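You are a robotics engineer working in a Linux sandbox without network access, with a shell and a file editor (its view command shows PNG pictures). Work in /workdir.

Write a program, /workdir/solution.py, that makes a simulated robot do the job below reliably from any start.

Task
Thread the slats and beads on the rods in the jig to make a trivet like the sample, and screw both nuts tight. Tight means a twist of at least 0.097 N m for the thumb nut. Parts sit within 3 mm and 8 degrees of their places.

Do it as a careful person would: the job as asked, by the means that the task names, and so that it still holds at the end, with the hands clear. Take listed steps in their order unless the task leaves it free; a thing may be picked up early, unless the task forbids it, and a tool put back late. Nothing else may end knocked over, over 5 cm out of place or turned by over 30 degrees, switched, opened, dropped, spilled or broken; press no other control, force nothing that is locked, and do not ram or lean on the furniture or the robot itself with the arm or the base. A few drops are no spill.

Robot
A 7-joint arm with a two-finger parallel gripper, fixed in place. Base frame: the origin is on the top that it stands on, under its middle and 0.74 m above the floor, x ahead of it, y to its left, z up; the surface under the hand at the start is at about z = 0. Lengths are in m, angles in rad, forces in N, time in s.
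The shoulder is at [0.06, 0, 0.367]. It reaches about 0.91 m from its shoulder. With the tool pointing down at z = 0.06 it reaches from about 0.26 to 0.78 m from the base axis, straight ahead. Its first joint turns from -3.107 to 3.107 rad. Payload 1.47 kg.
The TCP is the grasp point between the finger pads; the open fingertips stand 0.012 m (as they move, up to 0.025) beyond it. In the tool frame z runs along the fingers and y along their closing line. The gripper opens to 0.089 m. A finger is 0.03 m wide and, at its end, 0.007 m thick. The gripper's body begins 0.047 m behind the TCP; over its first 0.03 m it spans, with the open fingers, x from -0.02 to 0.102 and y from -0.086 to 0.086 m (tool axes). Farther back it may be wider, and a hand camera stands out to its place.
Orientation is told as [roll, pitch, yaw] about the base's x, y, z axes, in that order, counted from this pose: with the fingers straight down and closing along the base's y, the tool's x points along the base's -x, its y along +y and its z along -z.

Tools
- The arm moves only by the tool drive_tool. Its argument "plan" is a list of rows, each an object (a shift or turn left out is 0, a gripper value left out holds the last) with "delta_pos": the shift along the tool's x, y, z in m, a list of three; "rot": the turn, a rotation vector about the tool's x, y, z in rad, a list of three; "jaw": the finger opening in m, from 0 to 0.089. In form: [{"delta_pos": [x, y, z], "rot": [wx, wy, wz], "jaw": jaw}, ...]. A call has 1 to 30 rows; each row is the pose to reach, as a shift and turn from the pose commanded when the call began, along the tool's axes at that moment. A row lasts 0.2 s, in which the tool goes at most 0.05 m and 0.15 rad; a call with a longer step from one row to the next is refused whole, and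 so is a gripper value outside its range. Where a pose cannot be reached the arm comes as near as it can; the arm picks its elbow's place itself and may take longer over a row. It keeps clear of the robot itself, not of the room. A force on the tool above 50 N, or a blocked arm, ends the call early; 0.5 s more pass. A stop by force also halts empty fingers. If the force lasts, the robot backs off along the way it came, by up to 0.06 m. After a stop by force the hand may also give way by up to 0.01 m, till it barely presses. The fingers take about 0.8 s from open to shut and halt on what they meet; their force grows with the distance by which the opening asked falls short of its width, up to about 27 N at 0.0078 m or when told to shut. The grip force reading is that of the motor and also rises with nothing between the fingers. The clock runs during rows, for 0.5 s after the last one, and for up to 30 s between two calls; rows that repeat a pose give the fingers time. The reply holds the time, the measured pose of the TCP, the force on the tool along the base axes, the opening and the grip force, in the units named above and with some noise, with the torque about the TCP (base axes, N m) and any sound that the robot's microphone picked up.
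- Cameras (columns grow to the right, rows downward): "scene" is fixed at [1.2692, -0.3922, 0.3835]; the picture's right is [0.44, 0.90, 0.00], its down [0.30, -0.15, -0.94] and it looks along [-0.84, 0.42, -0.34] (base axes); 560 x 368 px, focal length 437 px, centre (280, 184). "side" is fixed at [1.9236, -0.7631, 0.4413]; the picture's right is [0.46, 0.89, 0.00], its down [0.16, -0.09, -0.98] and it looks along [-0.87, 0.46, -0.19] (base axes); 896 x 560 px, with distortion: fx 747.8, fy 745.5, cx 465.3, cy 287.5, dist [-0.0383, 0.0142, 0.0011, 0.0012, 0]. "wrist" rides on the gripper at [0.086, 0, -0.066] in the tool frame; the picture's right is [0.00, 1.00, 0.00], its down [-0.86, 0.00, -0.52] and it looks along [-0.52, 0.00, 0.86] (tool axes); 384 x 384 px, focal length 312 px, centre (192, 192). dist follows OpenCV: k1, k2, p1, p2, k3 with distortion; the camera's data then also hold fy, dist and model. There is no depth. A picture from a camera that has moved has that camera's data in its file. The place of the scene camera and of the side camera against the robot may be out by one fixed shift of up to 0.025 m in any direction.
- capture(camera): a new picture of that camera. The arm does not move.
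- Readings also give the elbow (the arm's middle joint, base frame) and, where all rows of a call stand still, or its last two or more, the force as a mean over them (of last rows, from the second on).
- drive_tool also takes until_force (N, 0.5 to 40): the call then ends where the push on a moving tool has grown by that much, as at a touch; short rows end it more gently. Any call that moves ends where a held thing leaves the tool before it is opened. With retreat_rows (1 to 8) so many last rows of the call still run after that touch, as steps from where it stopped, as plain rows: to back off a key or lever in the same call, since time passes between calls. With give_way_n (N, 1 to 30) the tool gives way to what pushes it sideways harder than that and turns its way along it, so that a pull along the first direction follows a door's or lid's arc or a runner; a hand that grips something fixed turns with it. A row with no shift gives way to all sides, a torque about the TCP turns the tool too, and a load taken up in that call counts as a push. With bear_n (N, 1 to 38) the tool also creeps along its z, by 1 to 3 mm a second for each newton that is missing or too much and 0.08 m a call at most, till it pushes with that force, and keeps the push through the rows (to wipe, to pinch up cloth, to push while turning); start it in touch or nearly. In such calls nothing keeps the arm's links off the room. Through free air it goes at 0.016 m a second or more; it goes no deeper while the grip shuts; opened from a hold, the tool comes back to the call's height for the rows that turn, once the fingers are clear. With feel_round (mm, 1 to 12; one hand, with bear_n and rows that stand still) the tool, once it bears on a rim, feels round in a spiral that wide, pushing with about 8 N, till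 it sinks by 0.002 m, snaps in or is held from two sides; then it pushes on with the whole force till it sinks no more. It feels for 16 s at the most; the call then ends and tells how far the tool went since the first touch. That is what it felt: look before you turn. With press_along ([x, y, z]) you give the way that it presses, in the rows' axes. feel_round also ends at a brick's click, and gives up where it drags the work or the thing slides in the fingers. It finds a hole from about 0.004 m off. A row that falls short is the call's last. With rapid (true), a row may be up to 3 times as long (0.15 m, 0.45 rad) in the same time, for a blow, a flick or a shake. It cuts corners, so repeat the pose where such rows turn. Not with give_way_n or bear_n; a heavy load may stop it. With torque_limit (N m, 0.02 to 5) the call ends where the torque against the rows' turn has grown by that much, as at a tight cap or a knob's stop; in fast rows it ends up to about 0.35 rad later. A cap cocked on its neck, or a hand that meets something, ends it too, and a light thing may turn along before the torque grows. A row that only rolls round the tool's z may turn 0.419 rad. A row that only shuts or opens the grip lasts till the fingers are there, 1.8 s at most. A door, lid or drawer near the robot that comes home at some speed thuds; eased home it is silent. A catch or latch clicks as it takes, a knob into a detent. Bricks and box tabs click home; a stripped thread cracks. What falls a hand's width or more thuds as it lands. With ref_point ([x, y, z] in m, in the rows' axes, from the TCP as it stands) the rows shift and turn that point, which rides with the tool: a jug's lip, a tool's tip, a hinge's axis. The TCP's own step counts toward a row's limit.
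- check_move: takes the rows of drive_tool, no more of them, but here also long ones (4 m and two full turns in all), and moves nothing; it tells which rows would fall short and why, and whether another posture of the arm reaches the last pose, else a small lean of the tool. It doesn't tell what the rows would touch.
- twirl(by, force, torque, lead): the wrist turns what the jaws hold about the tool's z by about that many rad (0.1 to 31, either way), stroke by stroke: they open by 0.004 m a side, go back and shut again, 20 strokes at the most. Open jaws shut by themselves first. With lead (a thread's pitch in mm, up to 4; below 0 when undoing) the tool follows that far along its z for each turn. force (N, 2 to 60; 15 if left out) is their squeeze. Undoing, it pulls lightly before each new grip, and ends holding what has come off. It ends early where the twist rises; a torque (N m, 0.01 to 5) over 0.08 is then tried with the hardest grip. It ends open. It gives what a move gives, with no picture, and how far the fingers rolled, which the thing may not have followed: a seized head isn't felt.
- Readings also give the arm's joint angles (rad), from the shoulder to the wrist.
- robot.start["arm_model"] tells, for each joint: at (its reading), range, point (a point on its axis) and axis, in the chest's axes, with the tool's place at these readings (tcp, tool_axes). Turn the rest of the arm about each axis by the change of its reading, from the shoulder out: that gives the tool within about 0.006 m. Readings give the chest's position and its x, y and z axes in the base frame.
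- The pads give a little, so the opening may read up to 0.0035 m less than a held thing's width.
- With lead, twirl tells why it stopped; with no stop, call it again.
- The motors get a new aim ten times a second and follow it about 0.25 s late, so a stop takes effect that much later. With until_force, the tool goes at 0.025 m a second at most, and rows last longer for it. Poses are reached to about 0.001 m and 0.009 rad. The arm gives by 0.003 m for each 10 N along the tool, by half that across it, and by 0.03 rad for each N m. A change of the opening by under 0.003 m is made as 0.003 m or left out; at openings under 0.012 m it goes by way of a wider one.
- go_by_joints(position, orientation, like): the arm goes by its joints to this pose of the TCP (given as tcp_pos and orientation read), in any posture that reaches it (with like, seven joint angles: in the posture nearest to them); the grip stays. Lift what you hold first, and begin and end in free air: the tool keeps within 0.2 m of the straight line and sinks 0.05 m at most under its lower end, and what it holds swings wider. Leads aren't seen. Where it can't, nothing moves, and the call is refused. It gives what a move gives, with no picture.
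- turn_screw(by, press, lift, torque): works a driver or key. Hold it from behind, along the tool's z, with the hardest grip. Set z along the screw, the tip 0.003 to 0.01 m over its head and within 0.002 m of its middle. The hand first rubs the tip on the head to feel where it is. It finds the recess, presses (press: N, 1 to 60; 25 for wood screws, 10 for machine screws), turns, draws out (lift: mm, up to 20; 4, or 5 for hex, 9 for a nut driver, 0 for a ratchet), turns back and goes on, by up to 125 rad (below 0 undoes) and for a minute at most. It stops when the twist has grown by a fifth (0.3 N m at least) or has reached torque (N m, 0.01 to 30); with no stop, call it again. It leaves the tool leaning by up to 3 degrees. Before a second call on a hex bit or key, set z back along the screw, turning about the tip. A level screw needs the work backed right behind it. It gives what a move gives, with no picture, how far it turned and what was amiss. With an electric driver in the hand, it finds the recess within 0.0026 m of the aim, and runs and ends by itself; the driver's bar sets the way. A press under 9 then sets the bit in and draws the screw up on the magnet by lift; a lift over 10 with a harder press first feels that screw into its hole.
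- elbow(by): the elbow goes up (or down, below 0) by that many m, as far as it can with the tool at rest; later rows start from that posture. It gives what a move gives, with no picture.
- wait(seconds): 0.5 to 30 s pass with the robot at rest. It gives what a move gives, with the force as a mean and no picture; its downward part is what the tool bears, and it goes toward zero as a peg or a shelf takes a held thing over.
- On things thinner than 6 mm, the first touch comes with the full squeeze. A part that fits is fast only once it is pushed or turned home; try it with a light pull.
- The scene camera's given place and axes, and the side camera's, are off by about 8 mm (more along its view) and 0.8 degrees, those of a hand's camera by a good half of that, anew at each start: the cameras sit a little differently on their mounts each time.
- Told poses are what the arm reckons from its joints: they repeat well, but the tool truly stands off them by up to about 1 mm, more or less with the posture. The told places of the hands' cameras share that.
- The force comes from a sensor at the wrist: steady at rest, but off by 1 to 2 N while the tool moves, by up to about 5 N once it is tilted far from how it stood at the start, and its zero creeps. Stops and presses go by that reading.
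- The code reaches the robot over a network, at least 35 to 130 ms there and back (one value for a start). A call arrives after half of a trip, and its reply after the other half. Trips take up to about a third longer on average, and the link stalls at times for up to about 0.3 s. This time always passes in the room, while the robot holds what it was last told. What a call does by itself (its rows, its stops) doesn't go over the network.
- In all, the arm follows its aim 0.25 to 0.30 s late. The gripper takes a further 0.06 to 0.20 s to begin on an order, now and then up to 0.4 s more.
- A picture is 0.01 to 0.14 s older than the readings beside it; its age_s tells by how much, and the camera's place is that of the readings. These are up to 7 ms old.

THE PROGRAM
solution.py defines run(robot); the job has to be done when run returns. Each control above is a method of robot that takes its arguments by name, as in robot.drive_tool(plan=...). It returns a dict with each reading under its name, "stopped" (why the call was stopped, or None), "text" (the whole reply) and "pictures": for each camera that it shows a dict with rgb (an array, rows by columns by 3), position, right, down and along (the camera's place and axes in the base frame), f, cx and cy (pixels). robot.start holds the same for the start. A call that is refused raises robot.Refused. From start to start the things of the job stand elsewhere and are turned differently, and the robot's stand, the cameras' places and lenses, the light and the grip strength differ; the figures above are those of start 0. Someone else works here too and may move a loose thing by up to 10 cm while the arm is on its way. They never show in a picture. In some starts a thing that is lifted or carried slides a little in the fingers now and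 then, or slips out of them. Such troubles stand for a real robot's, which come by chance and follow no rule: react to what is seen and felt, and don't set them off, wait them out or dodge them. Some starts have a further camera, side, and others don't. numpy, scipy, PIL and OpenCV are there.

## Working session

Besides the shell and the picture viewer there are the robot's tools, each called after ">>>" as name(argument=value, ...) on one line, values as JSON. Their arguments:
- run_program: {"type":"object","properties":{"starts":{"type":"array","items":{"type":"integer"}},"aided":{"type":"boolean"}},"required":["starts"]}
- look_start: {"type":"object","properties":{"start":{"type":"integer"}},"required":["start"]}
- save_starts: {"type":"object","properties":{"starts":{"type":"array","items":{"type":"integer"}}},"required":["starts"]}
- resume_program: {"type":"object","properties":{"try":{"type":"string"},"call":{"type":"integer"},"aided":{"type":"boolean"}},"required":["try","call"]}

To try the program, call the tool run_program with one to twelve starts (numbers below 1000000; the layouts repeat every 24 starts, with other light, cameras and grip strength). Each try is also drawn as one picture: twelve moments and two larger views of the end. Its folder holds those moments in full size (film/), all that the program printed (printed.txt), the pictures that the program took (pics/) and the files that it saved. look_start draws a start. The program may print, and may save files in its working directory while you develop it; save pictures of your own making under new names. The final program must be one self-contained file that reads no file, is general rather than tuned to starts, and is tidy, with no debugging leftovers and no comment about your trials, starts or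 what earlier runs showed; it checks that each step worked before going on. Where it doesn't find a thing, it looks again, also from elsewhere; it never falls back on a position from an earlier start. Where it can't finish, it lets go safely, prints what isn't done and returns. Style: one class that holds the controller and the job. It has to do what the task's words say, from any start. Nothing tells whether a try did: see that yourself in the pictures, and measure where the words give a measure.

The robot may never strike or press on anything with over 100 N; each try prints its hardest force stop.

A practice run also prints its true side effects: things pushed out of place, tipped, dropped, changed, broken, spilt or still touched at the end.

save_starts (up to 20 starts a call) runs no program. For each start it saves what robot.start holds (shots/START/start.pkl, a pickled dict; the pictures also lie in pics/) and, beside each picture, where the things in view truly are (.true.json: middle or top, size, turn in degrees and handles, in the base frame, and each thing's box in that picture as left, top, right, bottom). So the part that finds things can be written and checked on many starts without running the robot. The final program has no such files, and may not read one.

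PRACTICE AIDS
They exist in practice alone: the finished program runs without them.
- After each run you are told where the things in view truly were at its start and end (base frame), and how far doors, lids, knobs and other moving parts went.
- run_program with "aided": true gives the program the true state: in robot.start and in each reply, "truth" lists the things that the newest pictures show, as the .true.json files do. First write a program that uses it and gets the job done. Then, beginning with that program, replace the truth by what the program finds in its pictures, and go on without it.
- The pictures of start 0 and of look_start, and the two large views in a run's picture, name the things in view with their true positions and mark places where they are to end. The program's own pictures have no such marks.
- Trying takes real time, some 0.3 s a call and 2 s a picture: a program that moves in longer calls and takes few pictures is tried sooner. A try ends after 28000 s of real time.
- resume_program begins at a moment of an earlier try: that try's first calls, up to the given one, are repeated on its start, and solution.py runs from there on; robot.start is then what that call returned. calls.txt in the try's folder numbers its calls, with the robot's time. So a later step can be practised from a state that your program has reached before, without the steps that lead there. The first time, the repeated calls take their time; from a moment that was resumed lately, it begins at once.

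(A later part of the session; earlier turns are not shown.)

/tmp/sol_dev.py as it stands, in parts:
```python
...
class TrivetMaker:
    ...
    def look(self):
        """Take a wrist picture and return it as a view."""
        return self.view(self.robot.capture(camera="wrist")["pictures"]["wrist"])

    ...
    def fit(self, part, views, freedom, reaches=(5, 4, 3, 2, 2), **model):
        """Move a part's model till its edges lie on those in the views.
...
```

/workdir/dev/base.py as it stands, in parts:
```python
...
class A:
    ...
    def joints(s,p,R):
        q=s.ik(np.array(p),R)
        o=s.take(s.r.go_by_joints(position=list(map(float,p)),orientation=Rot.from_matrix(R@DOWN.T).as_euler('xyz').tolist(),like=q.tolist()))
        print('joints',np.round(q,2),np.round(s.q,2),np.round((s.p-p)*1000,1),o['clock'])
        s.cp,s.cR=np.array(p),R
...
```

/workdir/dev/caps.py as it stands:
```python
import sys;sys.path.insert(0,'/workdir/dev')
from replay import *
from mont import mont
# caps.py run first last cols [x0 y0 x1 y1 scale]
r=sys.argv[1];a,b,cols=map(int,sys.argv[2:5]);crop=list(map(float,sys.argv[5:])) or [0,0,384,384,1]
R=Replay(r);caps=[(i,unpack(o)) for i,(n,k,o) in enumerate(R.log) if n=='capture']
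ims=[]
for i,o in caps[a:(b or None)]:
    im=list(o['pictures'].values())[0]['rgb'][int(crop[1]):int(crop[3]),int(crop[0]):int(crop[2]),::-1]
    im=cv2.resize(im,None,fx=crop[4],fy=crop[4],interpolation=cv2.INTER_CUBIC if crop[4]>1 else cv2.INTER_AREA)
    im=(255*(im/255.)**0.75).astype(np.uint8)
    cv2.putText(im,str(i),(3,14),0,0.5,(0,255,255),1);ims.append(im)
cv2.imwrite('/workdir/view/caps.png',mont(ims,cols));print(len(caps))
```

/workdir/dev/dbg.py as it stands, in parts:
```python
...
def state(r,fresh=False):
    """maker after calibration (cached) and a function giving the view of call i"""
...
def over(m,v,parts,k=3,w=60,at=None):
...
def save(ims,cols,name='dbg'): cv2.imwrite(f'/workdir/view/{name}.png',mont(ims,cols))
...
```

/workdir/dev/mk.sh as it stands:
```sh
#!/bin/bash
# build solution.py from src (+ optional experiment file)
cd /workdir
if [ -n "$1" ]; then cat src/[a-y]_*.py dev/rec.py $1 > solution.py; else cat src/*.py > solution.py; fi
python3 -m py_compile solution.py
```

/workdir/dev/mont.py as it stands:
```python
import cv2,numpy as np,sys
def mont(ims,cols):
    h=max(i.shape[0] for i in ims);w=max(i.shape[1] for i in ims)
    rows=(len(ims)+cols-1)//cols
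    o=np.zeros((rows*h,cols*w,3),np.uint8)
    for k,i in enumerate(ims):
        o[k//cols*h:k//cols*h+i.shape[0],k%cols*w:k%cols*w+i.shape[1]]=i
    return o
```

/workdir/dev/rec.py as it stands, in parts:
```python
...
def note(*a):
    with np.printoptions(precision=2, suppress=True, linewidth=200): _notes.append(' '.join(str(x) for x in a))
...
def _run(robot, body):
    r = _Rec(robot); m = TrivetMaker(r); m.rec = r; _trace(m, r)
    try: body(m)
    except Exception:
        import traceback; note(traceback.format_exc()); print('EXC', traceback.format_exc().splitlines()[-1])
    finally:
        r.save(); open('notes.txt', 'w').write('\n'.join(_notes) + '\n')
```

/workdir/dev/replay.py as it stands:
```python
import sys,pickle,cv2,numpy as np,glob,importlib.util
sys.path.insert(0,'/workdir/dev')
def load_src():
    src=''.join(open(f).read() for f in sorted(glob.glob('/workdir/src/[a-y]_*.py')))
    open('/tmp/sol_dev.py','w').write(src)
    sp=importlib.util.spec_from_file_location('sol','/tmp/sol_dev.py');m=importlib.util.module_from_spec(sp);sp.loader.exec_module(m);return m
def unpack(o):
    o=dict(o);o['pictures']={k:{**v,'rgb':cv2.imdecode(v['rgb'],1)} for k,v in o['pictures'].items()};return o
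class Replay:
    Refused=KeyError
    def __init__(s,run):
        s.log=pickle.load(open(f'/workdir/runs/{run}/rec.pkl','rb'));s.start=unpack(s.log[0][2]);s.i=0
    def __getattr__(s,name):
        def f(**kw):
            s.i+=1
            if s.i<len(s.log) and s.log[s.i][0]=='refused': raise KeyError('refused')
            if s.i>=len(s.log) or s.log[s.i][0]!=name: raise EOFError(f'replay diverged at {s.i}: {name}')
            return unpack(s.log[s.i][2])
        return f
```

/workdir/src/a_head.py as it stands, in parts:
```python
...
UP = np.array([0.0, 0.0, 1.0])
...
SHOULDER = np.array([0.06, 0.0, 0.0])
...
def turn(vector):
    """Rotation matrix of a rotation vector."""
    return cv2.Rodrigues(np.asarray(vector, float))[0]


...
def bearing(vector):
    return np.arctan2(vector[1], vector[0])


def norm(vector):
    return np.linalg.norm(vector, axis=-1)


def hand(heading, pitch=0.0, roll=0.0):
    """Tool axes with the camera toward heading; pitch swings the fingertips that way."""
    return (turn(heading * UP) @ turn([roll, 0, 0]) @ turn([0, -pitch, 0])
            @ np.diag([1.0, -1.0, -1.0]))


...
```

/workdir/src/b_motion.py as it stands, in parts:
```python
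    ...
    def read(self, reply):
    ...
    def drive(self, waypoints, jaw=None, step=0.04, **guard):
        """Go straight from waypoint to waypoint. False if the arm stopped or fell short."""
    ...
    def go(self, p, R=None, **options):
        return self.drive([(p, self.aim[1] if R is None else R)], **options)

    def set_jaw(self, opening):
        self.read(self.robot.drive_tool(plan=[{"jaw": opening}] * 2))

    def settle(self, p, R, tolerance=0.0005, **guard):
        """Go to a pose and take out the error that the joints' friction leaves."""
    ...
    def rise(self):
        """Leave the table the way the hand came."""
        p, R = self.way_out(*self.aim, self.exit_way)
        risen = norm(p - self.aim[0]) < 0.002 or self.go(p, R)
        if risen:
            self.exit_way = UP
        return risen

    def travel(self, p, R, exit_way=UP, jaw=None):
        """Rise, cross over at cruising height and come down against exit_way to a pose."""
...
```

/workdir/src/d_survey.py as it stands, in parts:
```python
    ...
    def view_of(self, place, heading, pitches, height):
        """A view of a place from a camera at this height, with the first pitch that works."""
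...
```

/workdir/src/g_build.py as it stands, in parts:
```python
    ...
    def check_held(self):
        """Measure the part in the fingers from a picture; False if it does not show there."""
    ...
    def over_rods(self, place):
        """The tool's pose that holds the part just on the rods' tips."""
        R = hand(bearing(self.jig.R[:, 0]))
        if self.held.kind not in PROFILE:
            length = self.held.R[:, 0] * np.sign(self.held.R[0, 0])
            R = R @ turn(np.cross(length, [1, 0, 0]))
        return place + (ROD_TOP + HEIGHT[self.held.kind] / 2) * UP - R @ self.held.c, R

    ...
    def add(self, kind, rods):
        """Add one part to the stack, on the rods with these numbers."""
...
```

View /workdir/view/caps.png

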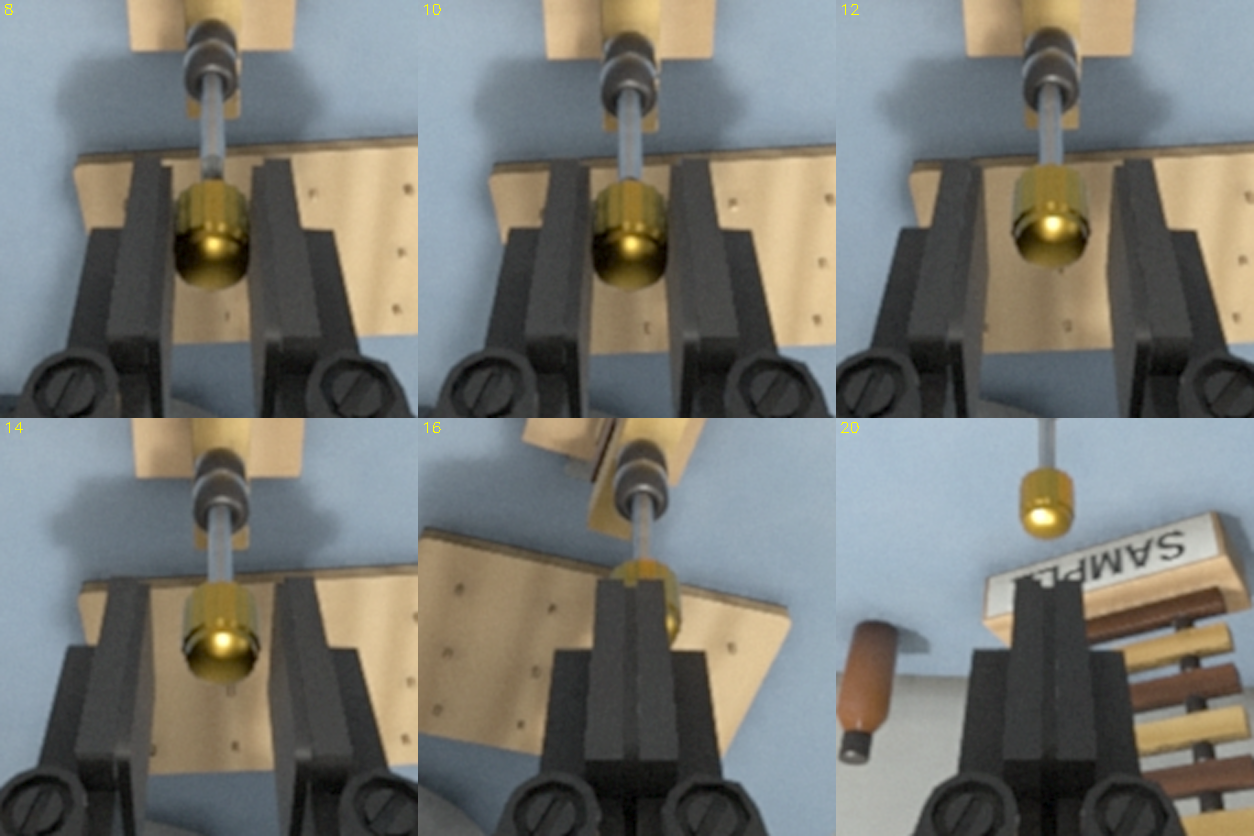

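```bash
cd /workdir && cat > dev/e5.py <<'EOF'
def restore(m, f):
    d = _pickle.load(open(f, 'rb'))
    for k, v in d.items():
        if k not in ('arm',): setattr(m, k, v)
    m.read(m.robot.start)
def show(m, tag):
    note(tag, m.p * 1000, 'gap %.1f' % (m.gap * 1000), 'F', m.force, 'T', np.array(m.reply['ft_torque']), 'j7 %.2f' % m.joints[6], 't', m.reply['clock'], '|', str(m.reply['stopped'])[:60], [l for l in m.reply['text'].split('\n') if 'sound' in l or 'heard' in l])
def nutz(m, rod, z):
    v = m.look()
    f = max((m.fit(Record(kind='nut', c=rod + (z + dz) * UP, R=np.eye(3)), [v], [0.0002, 0.0002, 0.01, 0, 0, 0], (6, 3, 2, 2)) for dz in (0, -0.003)), key=lambda f: f.match)
    note('   nut', f.c * 1000, 'match %.2f' % f.match)
    return f.c[2]
def body(m):
    restore(m, '/workdir/dev/snap_013_start1_655.pkl')
    note(m.arm['range'])
    rod = m.rods[0]
    p, R = m.over_rods(rod)
    m.travel(p + 0.03 * UP - 0.07 * m.jig.R[:, 1], R)
    m.check_held()
    p, R = m.over_rods(rod)
    m.go(p + 0.015 * UP, R)
    m.settle(p + 0.006 * UP, R, until_force=4); show(m, 'over'); note('p', p * 1000)
    for k in range(12):
        m.go(m.aim[0] - (0.001 if k else 0.004) * UP); show(m, 'down')
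        if m.force[2] > 7: break
    z = nutz(m, rod, 0.182)
    h0 = bearing(rod - SHOULDER)
    for k in range(11):
        if k:
            m.set_jaw(0.024)
            m.go(rod + (z + 0.0185) * UP, hand(h0))
            z = nutz(m, rod, z)
            m.drive([(rod + (z + 0.0185) * UP, hand(h0 + 2.1))]); show(m, 'back')
            m.set_jaw(0); show(m, 'shut')
        p0, R0 = m.aim
        n = 30 if k else 15
        m.read(m.robot.drive_tool(plan=[{'rot': [0, 0, 0.14 * (i + 1)], 'delta_pos': [0, 0, 0.0007 * 0.14 * (i + 1) / 6.28]} for i in range(n)], torque_limit=0.1)); show(m, 'roll')
        m.aim = (m.p, m.R)
        if m.reply['stopped']: note(m.reply['text']); break
    m.set_jaw(0.024)
    m.held = None
    m.rise()
    m.view_of(rod + 0.17 * UP, bearing(m.jig.R[:, 0]) - 1.5, (-0.3, 0), 0.29)
def run(robot):
    robot.start.setdefault('arm_model', _pickle.load(open('/workdir/shots/1/start.pkl', 'rb'))['arm_model'])
    _run(robot, body)
EOF
dev/mk.sh dev/e5.py
```

```text
(no output)
```

>>> resume_program(try="013_start1", call=645, aided=true)

```text
start 1: the program ran to its end; ended at 1040 s after 81 calls; force stops 0; side effects: none; picture: runs/015_start1/film.png
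truly, at the start (base frame, m): black bead middle [0.389, -0.2, 0.006], turned -42.0 degrees; black bead middle [0.304, -0.259, 0.006], turned 152.0 degrees; pale slat middle [0.761, -0.263, 0.008], turned 4.0 degrees; black bead middle [0.441, -0.188, 0.006], turned -135.0 degrees; black bead middle [0.393, 0.066, 0.006], turned 100.0 degrees; dark slat middle [0.773, 0.105, 0.008], turned -18.0 degrees; black bead middle [0.337, 0.072, 0.006], turned 82.0 degrees; black bead middle [0.39, -0.006, 0.006], turned -20.0 degrees; pale slat middle [0.62, -0.166, 0.008], turned 101.0 degrees; black bead middle [0.349, -0.114, 0.006], turned -112.0 degrees; black bead middle [0.502, 0.097, 0.006], turned 152.0 degrees; dark slat middle [0.827, 0.013, 0.015], turned -10.0 degrees; black bead middle [0.182, -0.284, 0.006], turned -90.0 degrees; black bead middle [0.301, -0.022, 0.018], turned 20.0 degrees; pale slat middle [0.603, 0.064, 0.008], turned 91.0 degrees; thumb nut middle [0.492, -0.027, 0.009], turned 68.0 degrees
truly, at the end (base frame, m): black bead middle [0.528, -0.072, 0.061], turned -45.0 degrees; black bead middle [0.432, -0.072, 0.128], turned -150.0 degrees; pale slat middle [0.858, -0.281, 0.008], turned 3.0 degrees; black bead middle [0.528, -0.071, 0.033], turned -130.0 degrees; black bead middle [0.432, -0.072, 0.088], turned 87.0 degrees; dark slat middle [0.48, -0.072, 0.074], turned 0.0 degrees; black bead middle [0.528, -0.072, 0.116], turned 67.0 degrees; black bead middle [0.432, -0.072, 0.033], turned 101.0 degrees; pale slat middle [0.48, -0.072, 0.047], turned -180.0 degrees; black bead middle [0.432, -0.072, 0.061], turned -91.0 degrees; black bead middle [0.528, -0.072, 0.088], turned 152.0 degrees; dark slat middle [0.827, 0.013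, 0.015], turned -10.0 degrees; black bead middle [0.528, -0.072, 0.128], turned -22.0 degrees; black bead middle [0.432, -0.072, 0.116], turned 1.0 degrees; pale slat middle [0.48, -0.072, 0.102], turned 0.0 degrees; thumb nut middle [0.492, -0.027, 0.009], turned 68.0 degrees
```

```bash
cd /workdir; cat runs/015_start1/notes.txt | cut -c1-250
```

```text
[[-3.05  3.05]
 [-2.02  2.06]
 [-3.05  3.05]
 [-0.05  3.16]
 [-3.05  3.05]
 [-1.66  3.11]
 [-3.05  3.05]]
#4 check_held() -> True nut[-1.2 -0.6 19.1] t0 m0.97 h0.00 v11 
over [431.7 -72.2 207.1] gap 14.9 F [0.5 0.1 0.2] T [-0.02  0.08  0.01] j7 -0.19 t 868.1 | None []
p [432.48 -72.24 201.7 ]
down [432.1 -72.1 203.7] gap 14.9 F [0.2 0.1 0.2] T [-0.02  0.05  0.  ] j7 -0.19 t 869.1 | None []
down [432.  -72.2 202.3] gap 14.9 F [0.3 0.1 0.3] T [-0.01  0.06  0.01] j7 -0.19 t 870.1 | None []
down [432.1 -72.2 201.3] gap 14.9 F [0.3 0.1 0.2] T [0.   0.06 0.  ] j7 -0.19 t 871.1 | None []
down [432.3 -72.1 200.1] gap 14.9 F [0.3 0.  0.3] T [0.   0.05 0.  ] j7 -0.19 t 872.0 | None []
down [432.  -72.  198.9] gap 14.9 F [0.4 0.1 0.3] T [-0.01  0.07  0.  ] j7 -0.19 t 873.0 | None []
down [432.  -72.  197.9] gap 14.9 F [ 0.3 -0.1  0.5] T [0.02 0.05 0.01] j7 -0.19 t 874.0 | None []
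down [432. -72. 198.] gap 14.9 F [ 0.4 -0.1  0.3] T [0.01 0.07 0.01] j7 -0.19 t 875.0 | None []
down [431.8 -72.  197. ] gap 14.9 F [-0.1 -0.2  0.6] T [-0.01  0.08  0.  ] j7 -0.19 t 876.0 | None []
down [431.8 -72.1 197. ] gap 14.9 F [-0.9 -0.1  3. ] T [0.   0.09 0.  ] j7 -0.19 t 877.0 | None []
down [431.9 -72.2 196.9] gap 14.9 F [-1.9  0.2  5.4] T [0.01 0.14 0.  ] j7 -0.19 t 878.0 | None []
down [432.  -72.3 196.9] gap 14.9 F [-3.2  0.3  7.9] T [0.02 0.16 0.02] j7 -0.19 t 879.0 | None []
   nut [431.26 -71.74 177.96] match 0.88
roll [431.5 -72.4 196.5] gap 14.9 F [-4.6  0.   8.6] T [0.   0.18 0.03] j7 1.90 t 882.6 | None []
   nut [431.23 -71.32 177.55] match 0.92
back [432.1 -71.5 192.8] gap 23.9 F [0.4 0.  0.3] T [0.01 0.07 0.01] j7 -2.09 t 891.9 | None []
shut [431.7 -71.5 192.7] gap 14.9 F [-0.7 -0.1  0.6] T [0.01 0.1  0.01] j7 -2.09 t 893.1 | None []
roll [431.9 -71.3 192.4] gap 14.9 F [-0.6  0.1  0.4] T [0.02 0.07 0.02] j7 2.10 t 900.5 | None []
   nut [431.29 -71.45 177.18] match 0.90
back [431.8 -71.6 195.4] gap 23.9 F [0.3 0.  0.4] T [0.01 0.06 0.  ] j7 -2.09 t 909.8 | None []
shut [431.5 -71.6 195.3] gap 14.3 F [-0.6  0.   0.5] T [0.01 0.07 0.01] j7 -2.09 t 911.2 | None []
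roll [431.4 -71.6 195.1] gap 13.9 F [ 0.1 -0.1  0.4] T [0.03 0.06 0.  ] j7 2.09 t 917.8 | None []
   nut [431.33 -71.35 176.4 ] match 0.87
back [431.3 -71.  195.5] gap 24.5 F [0.3 0.  0.2] T [0.   0.05 0.01] j7 -2.09 t 926.6 | None []
shut [431.2 -71.  195.4] gap 14.9 F [-0.1  0.1  0.5] T [0.01 0.06 0.01] j7 -2.09 t 928.0 | None []
roll [431.1 -71.4 194.9] gap 13.9 F [-2.1 -0.4  2.6] T [0.02 0.01 0.01] j7 2.09 t 934.8 | None []
   nut [431.31 -71.42 175.5 ] match 0.83
back [431.8 -71.7 193.7] gap 24.5 F [ 0.4 -0.1  0.2] T [0.03 0.08 0.01] j7 -2.08 t 943.8 | None []
shut [431.6 -71.7 193.6] gap 14.9 F [-0.3 -0.1  0.2] T [0.03 0.09 0.  ] j7 -2.08 t 945.0 | None []
roll [431.7 -71.6 193.3] gap 14.9 F [-1.2 -0.7  0.7] T [-0.01  0.07 -0.01] j7 2.10 t 951.6 | None []
   nut [431.26 -71.22 175.5 ] match 0.89
back [431.7 -72.2 193.3] gap 23.9 F [0.5 0.  0.2] T [0.01 0.09 0.  ] j7 -2.08 t 960.7 | None []
shut [431.8 -72.3 193.3] gap 14.9 F [0.5 0.  0.1] T [0.01 0.08 0.01] j7 -2.08 t 962.2 | None []
roll [431.3 -72.  193. ] gap 14.9 F [0.2 0.2 0.1] T [0.02 0.07 0.  ] j7 2.10 t 968.8 | None []
   nut [431.28 -71.23 175.21] match 0.83
back [431.6 -71.3 194. ] gap 23.6 F [ 0.3  0.  -0.1] T [0.   0.08 0.  ] j7 -2.09 t 977.8 | None []
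shut [431.5 -71.3 194. ] gap 13.9 F [ 0.  -0.1 -0.1] T [0.01 0.08 0.  ] j7 -2.09 t 979.2 | None []
roll [431.5 -71.7 193.7] gap 13.9 F [-0.3  0.1  0.1] T [0.03 0.06 0.01] j7 2.10 t 985.8 | None []
   nut [431.25 -71.41 174.01] match 0.79
back [431.4 -71.1 191.7] gap 23.9 F [0.3 0.  0.2] T [0.   0.06 0.  ] j7 -2.09 t 995.0 | None []
shut [431.1 -71.  192.8] gap 14.9 F [-0.2  0.   0.4] T [0.02 0.08 0.01] j7 -2.09 t 996.4 | None []
roll [430.9 -71.8 192.2] gap 14.9 F [-0.6 -0.1  0.2] T [0.02 0.06 0.02] j7 2.10 t 1003.0 | None []
   nut [431.34 -71.27 173.66] match 0.87
back [431.7 -70.7 192.4] gap 23.9 F [ 0.3  0.  -0.1] T [0.   0.07 0.01] j7 -2.09 t 1012.1 | None []
shut [431.4 -70.7 192.3] gap 14.9 F [-0.8 -0.1  0.1] T [0.02 0.1  0.01] j7 -2.09 t 1013.5 | None []
roll [431.1 -71.1 191.5] gap 14.9 F [-2.1 -0.2  2.4] T [-0.02  0.04  0.  ] j7 2.10 t 1020.0 | None []
   nut [431.21 -71.35 173.06] match 0.80
back [431.6 -71.6 191.8] gap 23.9 F [ 0.3 -0.1 -0.1] T [0.04 0.08 0.01] j7 -2.09 t 1028.9 | None []
shut [431.7 -71.5 190.8] gap 13.9 F [-0.5 -0.3  0.1] T [0.04 0.11 0.02] j7 -2.09 t 1030.3 | None []
roll [431.8 -72.1 190.6] gap 13.9 F [-0.1 -0.5  0.3] T [ 0.02  0.05 -0.1 ] j7 -0.00 t 1034.1 | stopped in row 16: the torque grew by the amount asked; the  []
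clock: 1034.1
tcp_pos: [0.4318, -0.0721, 0.1906]
orientation: [0.0, 0.0, 2.96]
ft_force: [-0.1, -0.5, 0.3]
ft_torque: [0.02, 0.05, -0.1]
finger_gap: 0.0139
grip_force: 25.7
joint angles: [-0.098, -0.065, -0.094, 2.555, -0.012, 0.651, -0.002]
elbow: [0.092, -0.0081, 0.6631]
joints allow a turn about the tool's z of: [2.967, -2.967]
chest position: [-0.0, -0.0002, 0.3668]
chest axes: [[1.0, 0.0, 0.0], [0.0, 1.0, 0.0], [0.0, 0.0, 1.0]]
stopped in row 16: the torque grew by the amount asked; the commanded pose is now the measured one
```

```bash
cd /workdir && python3 - <<'EOF'
s=open('dev/e5.py').read()
a=s.index("    for k in range(12):"); b=s.index("    m.set_jaw(0.024)\n    m.held")
s=s[:a]+'''    m.go(m.aim[0] - 0.009 * UP, until_force=4, step=0.002); show(m, 'lead')
    m.go(m.aim[0] - 0.006 * UP, until_force=4, step=0.002); show(m, 'touch')
    z = nutz(m, rod, 0.179)
    h0 = bearing(rod - SHOULDER)
    for k in range(11):
        if k:
            m.set_jaw(0.024)
            m.go(rod + (z + 0.0185) * UP, hand(h0))
            z = nutz(m, rod, z)
            m.go(rod + (z + 0.0185) * UP, hand(h0 + 2.6)); show(m, 'back')
            m.set_jaw(0)
        p0, R0 = m.aim
        a = 5.2 if k else 2.4
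        ok = m.drive([(p0 - (0.0008 * a / 6.28 * t + 0.001 * (k < 2)) * UP, R0 @ turn(a * t * UP)) for t in (0.5, 1)], torque_limit=0.06); show(m, 'roll')
        if not ok: break
    if m.joints[6] > 1.5:
        m.set_jaw(0.024); m.go(m.aim[0], hand(h0)); m.set_jaw(0)
    for k in range(40):
        m.read(m.robot.drive_tool(plan=[{'rot': [0, 0, 0.025]}] * 2)); show(m, 'step')
        if abs(m.reply['ft_torque'][2]) > 0.24: break
    note(m.reply['text'])
    m.aim = (m.p, m.R)
    o = m.robot.capture(camera='wrist'); note([t for t in o.get('truth', []) if 'nut' in str(t)]); note(list(o))
'''+s[b:]
open('dev/e5.py','w').write(s)
EOF
dev/mk.sh dev/e5.py
```

```text
(no output)
```

>>> resume_program(try="013_start1", call=645, aided=true)

```text
start 1: the program ran to its end; ended at 1087 s after 111 calls; force stops 0; side effects: none; picture: runs/016_start1/film.png
truly, at the start (base frame, m): black bead middle [0.389, -0.2, 0.006], turned -42.0 degrees; black bead middle [0.304, -0.259, 0.006], turned 152.0 degrees; pale slat middle [0.761, -0.263, 0.008], turned 4.0 degrees; black bead middle [0.441, -0.188, 0.006], turned -135.0 degrees; black bead middle [0.393, 0.066, 0.006], turned 100.0 degrees; dark slat middle [0.773, 0.105, 0.008], turned -18.0 degrees; black bead middle [0.337, 0.072, 0.006], turned 82.0 degrees; black bead middle [0.39, -0.006, 0.006], turned -20.0 degrees; pale slat middle [0.62, -0.166, 0.008], turned 101.0 degrees; black bead middle [0.349, -0.114, 0.006], turned -112.0 degrees; black bead middle [0.502, 0.097, 0.006], turned 152.0 degrees; dark slat middle [0.827, 0.013, 0.015], turned -10.0 degrees; black bead middle [0.182, -0.284, 0.006], turned -90.0 degrees; black bead middle [0.301, -0.022, 0.018], turned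 20.0 degrees; pale slat middle [0.603, 0.064, 0.008], turned 91.0 degrees; thumb nut middle [0.492, -0.027, 0.009], turned 68.0 degrees
truly, at the end (base frame, m): black bead middle [0.528, -0.072, 0.061], turned -45.0 degrees; black bead middle [0.433, -0.072, 0.128], turned -150.0 degrees; pale slat middle [0.858, -0.281, 0.008], turned 3.0 degrees; black bead middle [0.528, -0.072, 0.033], turned -130.0 degrees; black bead middle [0.432, -0.072, 0.088], turned 86.0 degrees; dark slat middle [0.48, -0.072, 0.074], turned 0.0 degrees; black bead middle [0.528, -0.073, 0.116], turned 67.0 degrees; black bead middle [0.432, -0.072, 0.033], turned 101.0 degrees; pale slat middle [0.48, -0.072, 0.047], turned 180.0 degrees; black bead middle [0.432, -0.072, 0.061], turned -92.0 degrees; black bead middle [0.528, -0.072, 0.088], turned 151.0 degrees; dark slat middle [0.827, 0.013, 0.015], turned -10.0 degrees; black bead middle [0.528, -0.072, 0.128], turned -23.0 degrees; black bead middle [0.433, -0.072, 0.116], turned 1.0 degrees; pale slat middle [0.48, -0.073, 0.102], turned 0.0 degrees; thumb nut middle [0.492, -0.027, 0.009], turned 68.0 degrees
```

```bash
cd /workdir; cat runs/016_start1/notes.txt | cut -c1-600
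```

```text
[[-3.05  3.05]
 [-2.02  2.06]
 [-3.05  3.05]
 [-0.05  3.16]
 [-3.05  3.05]
 [-1.66  3.11]
 [-3.05  3.05]]
#4 check_held() -> True nut[-1.1 -0.5 19.1] t0 m0.96 h0.00 v11 
over [432.7 -72.3 207.1] gap 14.9 F [0.4 0.  0.3] T [0.   0.08 0.01] j7 -0.19 t 865.1 | None []
p [432.46 -72.2  201.7 ]
    #7 drive stopped at [432.8 -72.6 201.3] aim [432.46 -72.2  198.7 ] F [-0.1  0.1  0.9] stopped in row 5: the force on the tool changed by as much as was asked; the commanded pos
lead [432.8 -72.6 201.3] gap 14.9 F [-0.1  0.1  0.9] T [0.   0.09 0.  ] j7 -0.19 t 866.9 | stopped in row 5: the force on the tool changed by as much a []
    #8 drive stopped at [432.8 -72.6 201.3] aim [432.8 -72.6 195.3] F [0.  0.1 1.1] stopped in row 3: the force on the tool changed by as much as was asked; the commanded pos
touch [432.8 -72.6 201.3] gap 14.9 F [0.  0.1 1.1] T [0.   0.09 0.01] j7 -0.19 t 868.1 | stopped in row 3: the force on the tool changed by as much a []
   nut [431.41 -71.75 181.08] match 0.77
roll [432.3 -72.9 199.8] gap 14.9 F [-1.  -0.1  1.1] T [0.01 0.12 0.  ] j7 2.20 t 872.3 | None []
   nut [431.27 -71.25 177.77] match 0.73
back [431.4 -71.9 195.6] gap 23.9 F [0.3 0.1 0.4] T [0.   0.06 0.  ] j7 -2.58 t 882.2 | None []
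roll [431.1 -71.6 195.2] gap 13.9 F [-1.  -0.6  1.5] T [-0.05  0.04 -0.02] j7 2.59 t 894.4 | None []
   nut [431.31 -71.05 177.14] match 0.80
back [431.1 -71.7 195.2] gap 23.9 F [0.3 0.  0.5] T [0.   0.06 0.01] j7 -2.59 t 905.0 | None []
roll [431.3 -72.2 194.7] gap 14.9 F [0.1 0.  0.3] T [0.02 0.05 0.01] j7 2.59 t 917.2 | None []
   nut [431.29 -71.3  176.53] match 0.83
back [431.6 -71.9 194.9] gap 23.9 F [0.3 0.  0.3] T [0.   0.05 0.  ] j7 -2.58 t 927.6 | None []
roll [431.1 -71.7 194.1] gap 13.9 F [ 0.3 -0.2  0.2] T [0.05 0.09 0.  ] j7 2.60 t 939.5 | None []
   nut [431.23 -71.23 175.8 ] match 0.81
back [431.3 -71.4 194.5] gap 23.9 F [ 0.3 -0.2  0.2] T [0.04 0.07 0.01] j7 -2.58 t 949.9 | None []
roll [431.2 -72.  193.7] gap 14.9 F [0.1 0.1 0.3] T [0.04 0.04 0.  ] j7 2.60 t 961.1 | None []
   nut [431.36 -71.18 175.03] match 0.86
back [431.2 -72.  193.8] gap 23.9 F [ 0.3 -0.1  0.1] T [0.02 0.06 0.  ] j7 -2.58 t 971.5 | None []
roll [431.8 -71.5 193.1] gap 13.9 F [ 0.1 -0.2  0. ] T [ 0.    0.03 -0.01] j7 2.60 t 983.1 | None []
   nut [431.24 -71.29 174.66] match 0.82
back [431.2 -72.1 193.3] gap 24.5 F [0.3 0.  0.1] T [0.01 0.06 0.01] j7 -2.58 t 993.7 | None []
roll [431.3 -72.  192.8] gap 14.9 F [0.1 0.  0.1] T [-0.01  0.08  0.  ] j7 2.60 t 1005.1 | None []
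   nut [431.29 -71.18 174.1 ] match 0.84
back [431.3 -71.9 193.1] gap 23.9 F [ 0.4 -0.1  0. ] T [0.03 0.09 0.01] j7 -2.58 t 1015.5 | None []
roll [431.6 -72.1 192.5] gap 14.9 F [0.3 0.  0.1] T [0.03 0.07 0.  ] j7 2.60 t 1027.3 | None []
   nut [431.24 -71.32 173.44] match 0.84
back [431.2 -72.  192.6] gap 23.6 F [ 0.4 -0.2  0.3] T [0.04 0.07 0.01] j7 -2.58 t 1037.7 | None []
    #65 drive stopped at [431.6 -72.  192.4] aim [431.33 -71.65 191.28] F [ 0.4 -0.3  0.4] stopped in row 12: the torque grew by the amount asked; the commanded pose is now the meas
roll [431.6 -72.  192.4] gap 13.9 F [ 0.4 -0.3  0.4] T [ 0.04  0.09 -0.07] j7 -1.20 t 1041.8 | stopped in row 12: the torque grew by the amount asked; the  []
step [431.6 -71.8 192.4] gap 13.9 F [0.3 0.  0.3] T [0.07 0.09 0.11] j7 -1.18 t 1042.8 | None []
step [431.6 -71.8 192.4] gap 13.9 F [0.4 0.1 0.2] T [0.   0.1  0.09] j7 -1.15 t 1043.8 | None []
step [431.6 -71.8 192.4] gap 13.9 F [ 0.4 -0.2  0.3] T [0.04 0.1  0.1 ] j7 -1.13 t 1044.8 | None []
step [431.6 -71.8 192.4] gap 13.9 F [ 0.5 -0.2  0.2] T [0.03 0.1  0.12] j7 -1.10 t 1045.8 | None []
step [431.6 -71.8 192.4] gap 13.9 F [ 0.4 -0.2  0.5] T [0.04 0.09 0.13] j7 -1.08 t 1046.8 | None []
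step [431.7 -71.7 192.4] gap 13.9 F [ 0.5 -0.2  0.2] T [0.04 0.11 0.13] j7 -1.05 t 1047.7 | None []
step [431.7 -71.7 192.4] gap 13.9 F [ 0.4 -0.4  0.3] T [0.08 0.09 0.11] j7 -1.03 t 1048.7 | None []
step [431.7 -71.7 192.4] gap 13.9 F [ 0.4 -0.3  0.4] T [0.05 0.08 0.14] j7 -1.01 t 1049.7 | None []
step [431.7 -71.7 192.4] gap 13.9 F [ 0.4 -0.3  0.3] T [0.04 0.1  0.14] j7 -0.98 t 1050.7 | None []
step [431.7 -71.7 192.3] gap 13.9 F [ 0.5 -0.4  0.4] T [0.06 0.11 0.14] j7 -0.96 t 1051.7 | None []
step [431.7 -71.6 192.3] gap 13.9 F [ 0.4 -0.3  0.3] T [0.05 0.09 0.15] j7 -0.93 t 1052.7 | None []
step [431.8 -71.6 192.3] gap 13.9 F [ 0.5 -0.2  0.1] T [0.03 0.09 0.15] j7 -0.91 t 1053.7 | None []
step [431.8 -71.6 192.3] gap 13.9 F [ 0.6 -0.1  0.2] T [0.02 0.1  0.19] j7 -0.89 t 1054.7 | None []
step [431.8 -71.3 192.5] gap 14.3 F [ 0.5 -0.2  0.2] T [0.03 0.09 0.23] j7 -0.86 t 1055.7 | None []
step [431.8 -71.3 192.5] gap 14.3 F [ 0.4 -0.4  0.2] T [0.05 0.07 0.19] j7 -0.83 t 1056.7 | None []
step [431.9 -71.3 192.5] gap 14.3 F [ 0.6 -0.4  0.3] T [0.05 0.11 0.18] j7 -0.81 t 1057.7 | None []
step [431.9 -71.3 192.5] gap 14.3 F [ 0.5 -0.4  0.2] T [0.07 0.09 0.17] j7 -0.78 t 1058.6 | None []
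step [431.8 -71.4 192.5] gap 14.9 F [ 0.3 -0.6  0.5] T [0.03 0.1  0.15] j7 -0.76 t 1059.6 | None []
step [431.9 -71.4 192.5] gap 14.9 F [ 0.6 -0.3  0.3] T [0.04 0.09 0.17] j7 -0.73 t 1060.6 | None []
step [431.9 -71.3 192.5] gap 14.9 F [ 0.4 -0.3  0.3] T [0.04 0.09 0.17] j7 -0.70 t 1061.6 | None []
step [431.9 -71.4 192.5] gap 14.9 F [ 0.4 -0.3  0.3] T [0.05 0.09 0.13] j7 -0.68 t 1062.6 | None []
step [432.  -71.4 192.5] gap 14.9 F [ 0.4 -0.3  0.4] T [0.04 0.07 0.12] j7 -0.66 t 1063.6 | None []
step [432.  -71.4 192.5] gap 14.9 F [ 0.5 -0.4  0.3] T [0.06 0.1  0.13] j7 -0.63 t 1064.6 | None []
step [431.9 -71.3 192.5] gap 14.9 F [ 0.7 -0.1  0.3] T [0.09 0.13 0.09] j7 -0.60 t 1065.6 | None []
step [431.7 -71.4 192.5] gap 14.9 F [ 0.  -0.5  0.4] T [0.05 0.08 0.09] j7 -0.57 t 1066.6 | None []
step [431.8 -71.4 192.5] gap 14.9 F [ 0.4 -0.3  0.3] T [0.06 0.1  0.11] j7 -0.55 t 1067.5 | None []
step [431.8 -71.4 192.5] gap 14.9 F [ 0.3 -0.2  0.2] T [0.06 0.08 0.08] j7 -0.52 t 1068.5 | None []
step [431.8 -71.4 192.5] gap 14.9 F [ 0.3 -0.3  0.3] T [0.05 0.09 0.07] j7 -0.50 t 1069.5 | None []
step [431.8 -71.4 192.5] gap 14.9 F [ 0.3 -0.4  0.4] T [0.07 0.08 0.07] j7 -0.47 t 1070.5 | None []
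step [431.8 -71.4 192.5] gap 14.9 F [ 0.3 -0.3  0.3] T [0.04 0.08 0.06] j7 -0.46 t 1071.5 | None []
step [431.8 -71.4 192.5] gap 14.9 F [ 0.3 -0.2  0.4] T [0.04 0.08 0.05] j7 -0.43 t 1072.5 | None []
step [431.8 -71.4 192.5] gap 14.9 F [ 0.3 -0.3  0.3] T [0.07 0.09 0.05] j7 -0.40 t 1073.5 | None []
step [431.8 -71.4 192.5] gap 14.9 F [ 0.4 -0.4  0.4] T [0.08 0.1  0.03] j7 -0.38 t 1074.5 | None []
step [431.8 -71.5 192.5] gap 14.9 F [ 0.5 -0.3  0.5] T [0.07 0.12 0.03] j7 -0.35 t 1075.5 | None []
step [431.9 -71.5 192.5] gap 14.3 F [ 0.5 -0.4  0.3] T [0.07 0.11 0.02] j7 -0.33 t 1076.5 | None []
step [431.9 -71.5 192.5] gap 14.3 F [ 0.5 -0.3  0.2] T [0.06 0.11 0.  ] j7 -0.30 t 1077.5 | None []
step [431.9 -71.5 192.5] gap 14.3 F [ 0.5 -0.4  0.4] T [0.08 0.1  0.  ] j7 -0.28 t 1078.5 | None []
step [431.9 -71.5 192.4] gap 14.3 F [ 0.4 -0.4  0.4] T [ 0.07  0.09 -0.01] j7 -0.26 t 1079.4 | None []
step [431.9 -71.5 192.4] gap 13.9 F [ 0.5 -0.4  0.4] T [ 0.07  0.1  -0.01] j7 -0.23 t 1080.4 | None []
step [431.9 -71.5 192.4] gap 13.9 F [ 0.5 -0.4  0.3] T [0.08 0.1  0.02] j7 -0.21 t 1081.4 | None []
clock: 1081.4
tcp_pos: [0.4319, -0.0715, 0.1924]
orientation: [0.004, -0.004, -3.105]
ft_force: [0.5, -0.4, 0.3]
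ft_torque: [0.08, 0.1, 0.02]
finger_gap: 0.0139
grip_force: 24.8
joint angles: [-0.084, -0.068, -0.106, 2.552, -0.019, 0.66, -0.209]
elbow: [0.0919, -0.0079, 0.6629]
joints allow a turn about the tool's z of: [3.142, -2.793]
chest position: [-0.0, -0.0002, 0.3668]
chest axes: [[1.0, 0.0, 0.0], [0.0, 1.0, 0.0], [0.0, 0.0, 1.0]]
[{'name': 'thumb nut', 'centre': [0.492, -0.027, 0.009], 'size': [0.015, 0.015, 0.017], 'yaw': 68.0, 'tilt': 0, 'foot_top_z': [0.0, 0.017]}]
['stopped', 'text', 'taken', 'truth', 'pictures']
```

```bash
cd /workdir/dev && python3 - <<'EOF'
from replay import *
std={'clock','tcp_pos','orientation','ft_force','mean force','ft_torque','finger_gap','grip_force','joint angles','elbow','chest position','chest axes','joints allow a turn about the tool\'s z of'}
for r in ('016_start1','013_start1'):
    R=Replay(r); seen=set()
    for i,(n,k,o) in enumerate(R.log):
        for l in o.get('text','').split('\n'):
            if l.split(':')[0] not in std and l[:25] not in seen: seen.add(l[:25]); print(r,i,n,l[:200])
    print(set().union(*[set(o) for n,k,o in R.log]))
EOF
python3 caps.py 016_start1 1 0 4 130 190 260 320 2.4
```

```text
016_start1 4 capture taken
016_start1 7 drive_tool stopped in row 5: the force on the tool changed by as much as was asked; the commanded pose now lies on the row's line, as far along as the tool got
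016_start1 8 drive_tool stopped in row 3: the force on the tool changed by as much as was asked; the commanded pose now lies on the row's line, as far along as the tool got
016_start1 65 drive_tool stopped in row 12: the torque grew by the amount asked; the commanded pose is now the measured one
{'finger_gap', 'stopped', 'tcp_pos', 'stopped in row 5', 'clock', 'joint angles', 'pictures', "joints allow a turn about the tool's z of", 'chest axes', 'ft_force', 'mean force', 'taken', 'truth', 'text', 'elbow', 'grip_force', 'orientation', 'stopped in row 3', 'chest position', 'stopped in row 12', 'arm_model', 'ft_torque'}
013_start1 3 capture taken
013_start1 4 refused 
013_start1 170 drive_tool stopped in row 9: the force on the tool changed by as much as was asked; the commanded pose now lies on the row's line, as far along as the tool got
013_start1 509 drive_tool stopped in row 8: the force on the tool changed by as much as was asked; the commanded pose now lies on the row's line, as far along as the tool got
{'finger_gap', 'stopped', 'tcp_pos', 'clock', 'joint angles', 'pictures', 'stopped in row 9', 'stopped in row 8', "joints allow a turn about the tool's z of", 'chest axes', 'ft_force', 'mean force', 'taken', 'truth', 'text', 'elbow', 'grip_force', 'orientation', 'chest position', 'arm_model', 'ft_torque'}
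12
```

View /workdir/view/caps.png

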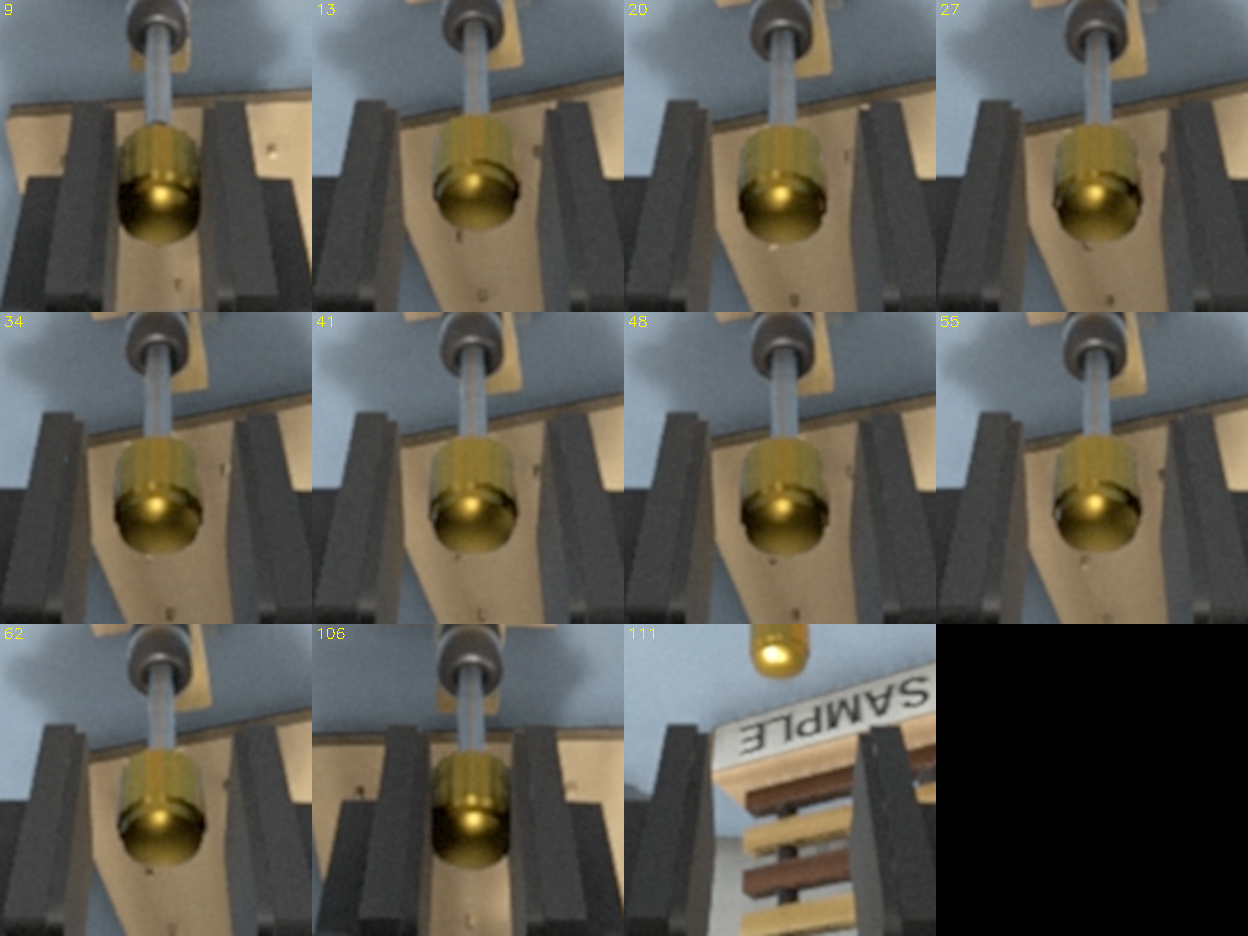

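```bash
cd /workdir/dev && cat > t12.py <<'EOF'
from dbg import *
m,view=state('013_start1')
print(m.caps)
ims=[]
for i in (157,159,163,299,326,330,334,390,394,406,408,410):
    v=view(i); T=[t for t in m.log[i][2].get('truth',[]) if 'dark' in t['name'] and t['centre'][2]<0.025 and t['centre'][0]>0.6]
    if not T: print(i,'none'); continue
    t=min(T,key=lambda t:norm(np.array(t['centre'])-v.p)); print(i,t,v.p)
    p=Record(kind='dark',c=np.array(t['centre']),R=turn(np.radians(t['yaw'])*UP))
    ims.append(over(m,v,[p],1,191,(192,192)))
save(ims,4)
EOF
python3 t12.py
```

```text
[3, 6, 8, 10, 12, 14, 16, 18, 20, 22, 24, 27, 31, 35, 39, 43, 47, 52, 59, 68, 73, 80, 89, 93, 100, 109, 114, 121, 133, 137, 144, 153, 157, 159, 163, 175, 182, 193, 198, 205, 214, 218, 225, 234, 238, 245, 254, 259, 266, 275, 279, 286, 295, 299, 304, 306, 308, 310, 312, 314, 316, 318, 320, 322, 326, 330, 334, 339, 341, 343, 345, 347, 349, 351, 353, 355, 357, 360, 364, 368, 370, 372, 374, 376, 378, 380, 382, 384, 386, 390, 394, 406, 408, 410, 415, 417, 419, 421, 423, 425, 427, 429, 431, 433, 437, 444, 453, 458, 465, 474, 478, 482, 489, 498, 502, 514, 521, 533, 538, 540, 542, 544, 546, 548, 550, 552, 554, 556, 559, 561, 563, 565, 567, 569, 571, 573, 575, 577, 579, 581, 584, 586, 588, 590, 592, 594, 596, 598, 600, 602, 605, 607, 609, 611, 613, 615, 617, 619, 621, 623, 625, 627, 630, 632, 634, 636, 638, 640, 642, 644, 646, 648, 652]
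157 {'name': 'dark slat', 'centre': [0.773, 0.105, 0.008], 'size': [0.153, 0.016, 0.015], 'yaw': -18.0, 'tilt': 0, 'foot_top_z': [0.0, 0.015]} [0.76 0.11 0.07]
159 {'name': 'dark slat', 'centre': [0.773, 0.105, 0.008], 'size': [0.153, 0.016, 0.015], 'yaw': -18.0, 'tilt': 0, 'foot_top_z': [0.0, 0.015]} [0.76 0.11 0.07]
163 {'name': 'dark slat', 'centre': [0.773, 0.105, 0.008], 'size': [0.153, 0.016, 0.015], 'yaw': -18.0, 'tilt': 0, 'foot_top_z': [0.0, 0.015]} [0.74 0.12 0.07]
299 {'name': 'dark slat', 'centre': [0.848, 0.102, 0.008], 'size': [0.153, 0.016, 0.015], 'yaw': -25.0, 'tilt': 0, 'foot_top_z': [0.0, 0.015]} [0.77 0.02 0.07]
326 {'name': 'dark slat', 'centre': [0.849, 0.106, 0.008], 'size': [0.153, 0.016, 0.015], 'yaw': -24.0, 'tilt': 0, 'foot_top_z': [0.0, 0.015]} [0.85 0.1  0.08]
330 {'name': 'dark slat', 'centre': [0.849, 0.106, 0.008], 'size': [0.153, 0.016, 0.015], 'yaw': -24.0, 'tilt': 0, 'foot_top_z': [0.0, 0.015]} [0.79 0.12 0.07]
334 {'name': 'dark slat', 'centre': [0.849, 0.106, 0.008], 'size': [0.153, 0.016, 0.015], 'yaw': -24.0, 'tilt': 0, 'foot_top_z': [0.0, 0.015]} [0.85 0.11 0.08]
390 {'name': 'dark slat', 'centre': [0.849, 0.106, 0.008], 'size': [0.153, 0.016, 0.015], 'yaw': -24.0, 'tilt': 0, 'foot_top_z': [0.0, 0.015]} [0.85 0.11 0.08]
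394 {'name': 'dark slat', 'centre': [0.849, 0.106, 0.008], 'size': [0.153, 0.016, 0.015], 'yaw': -24.0, 'tilt': 0, 'foot_top_z': [0.0, 0.015]} [0.81 0.12 0.07]
406 {'name': 'dark slat', 'centre': [0.658, 0.12, 0.008], 'size': [0.153, 0.016, 0.015], 'yaw': 11.0, 'tilt': 0, 'foot_top_z': [0.0, 0.015]} [0.66 0.12 0.07]
408 {'name': 'dark slat', 'centre': [0.658, 0.12, 0.008], 'size': [0.153, 0.016, 0.015], 'yaw': 11.0, 'tilt': 0, 'foot_top_z': [0.0, 0.015]} [0.66 0.12 0.07]
410 {'name': 'dark slat', 'centre': [0.658, 0.12, 0.008], 'size': [0.153, 0.016, 0.015], 'yaw': 11.0, 'tilt': 0, 'foot_top_z': [0.0, 0.015]} [0.66 0.12 0.07]
```

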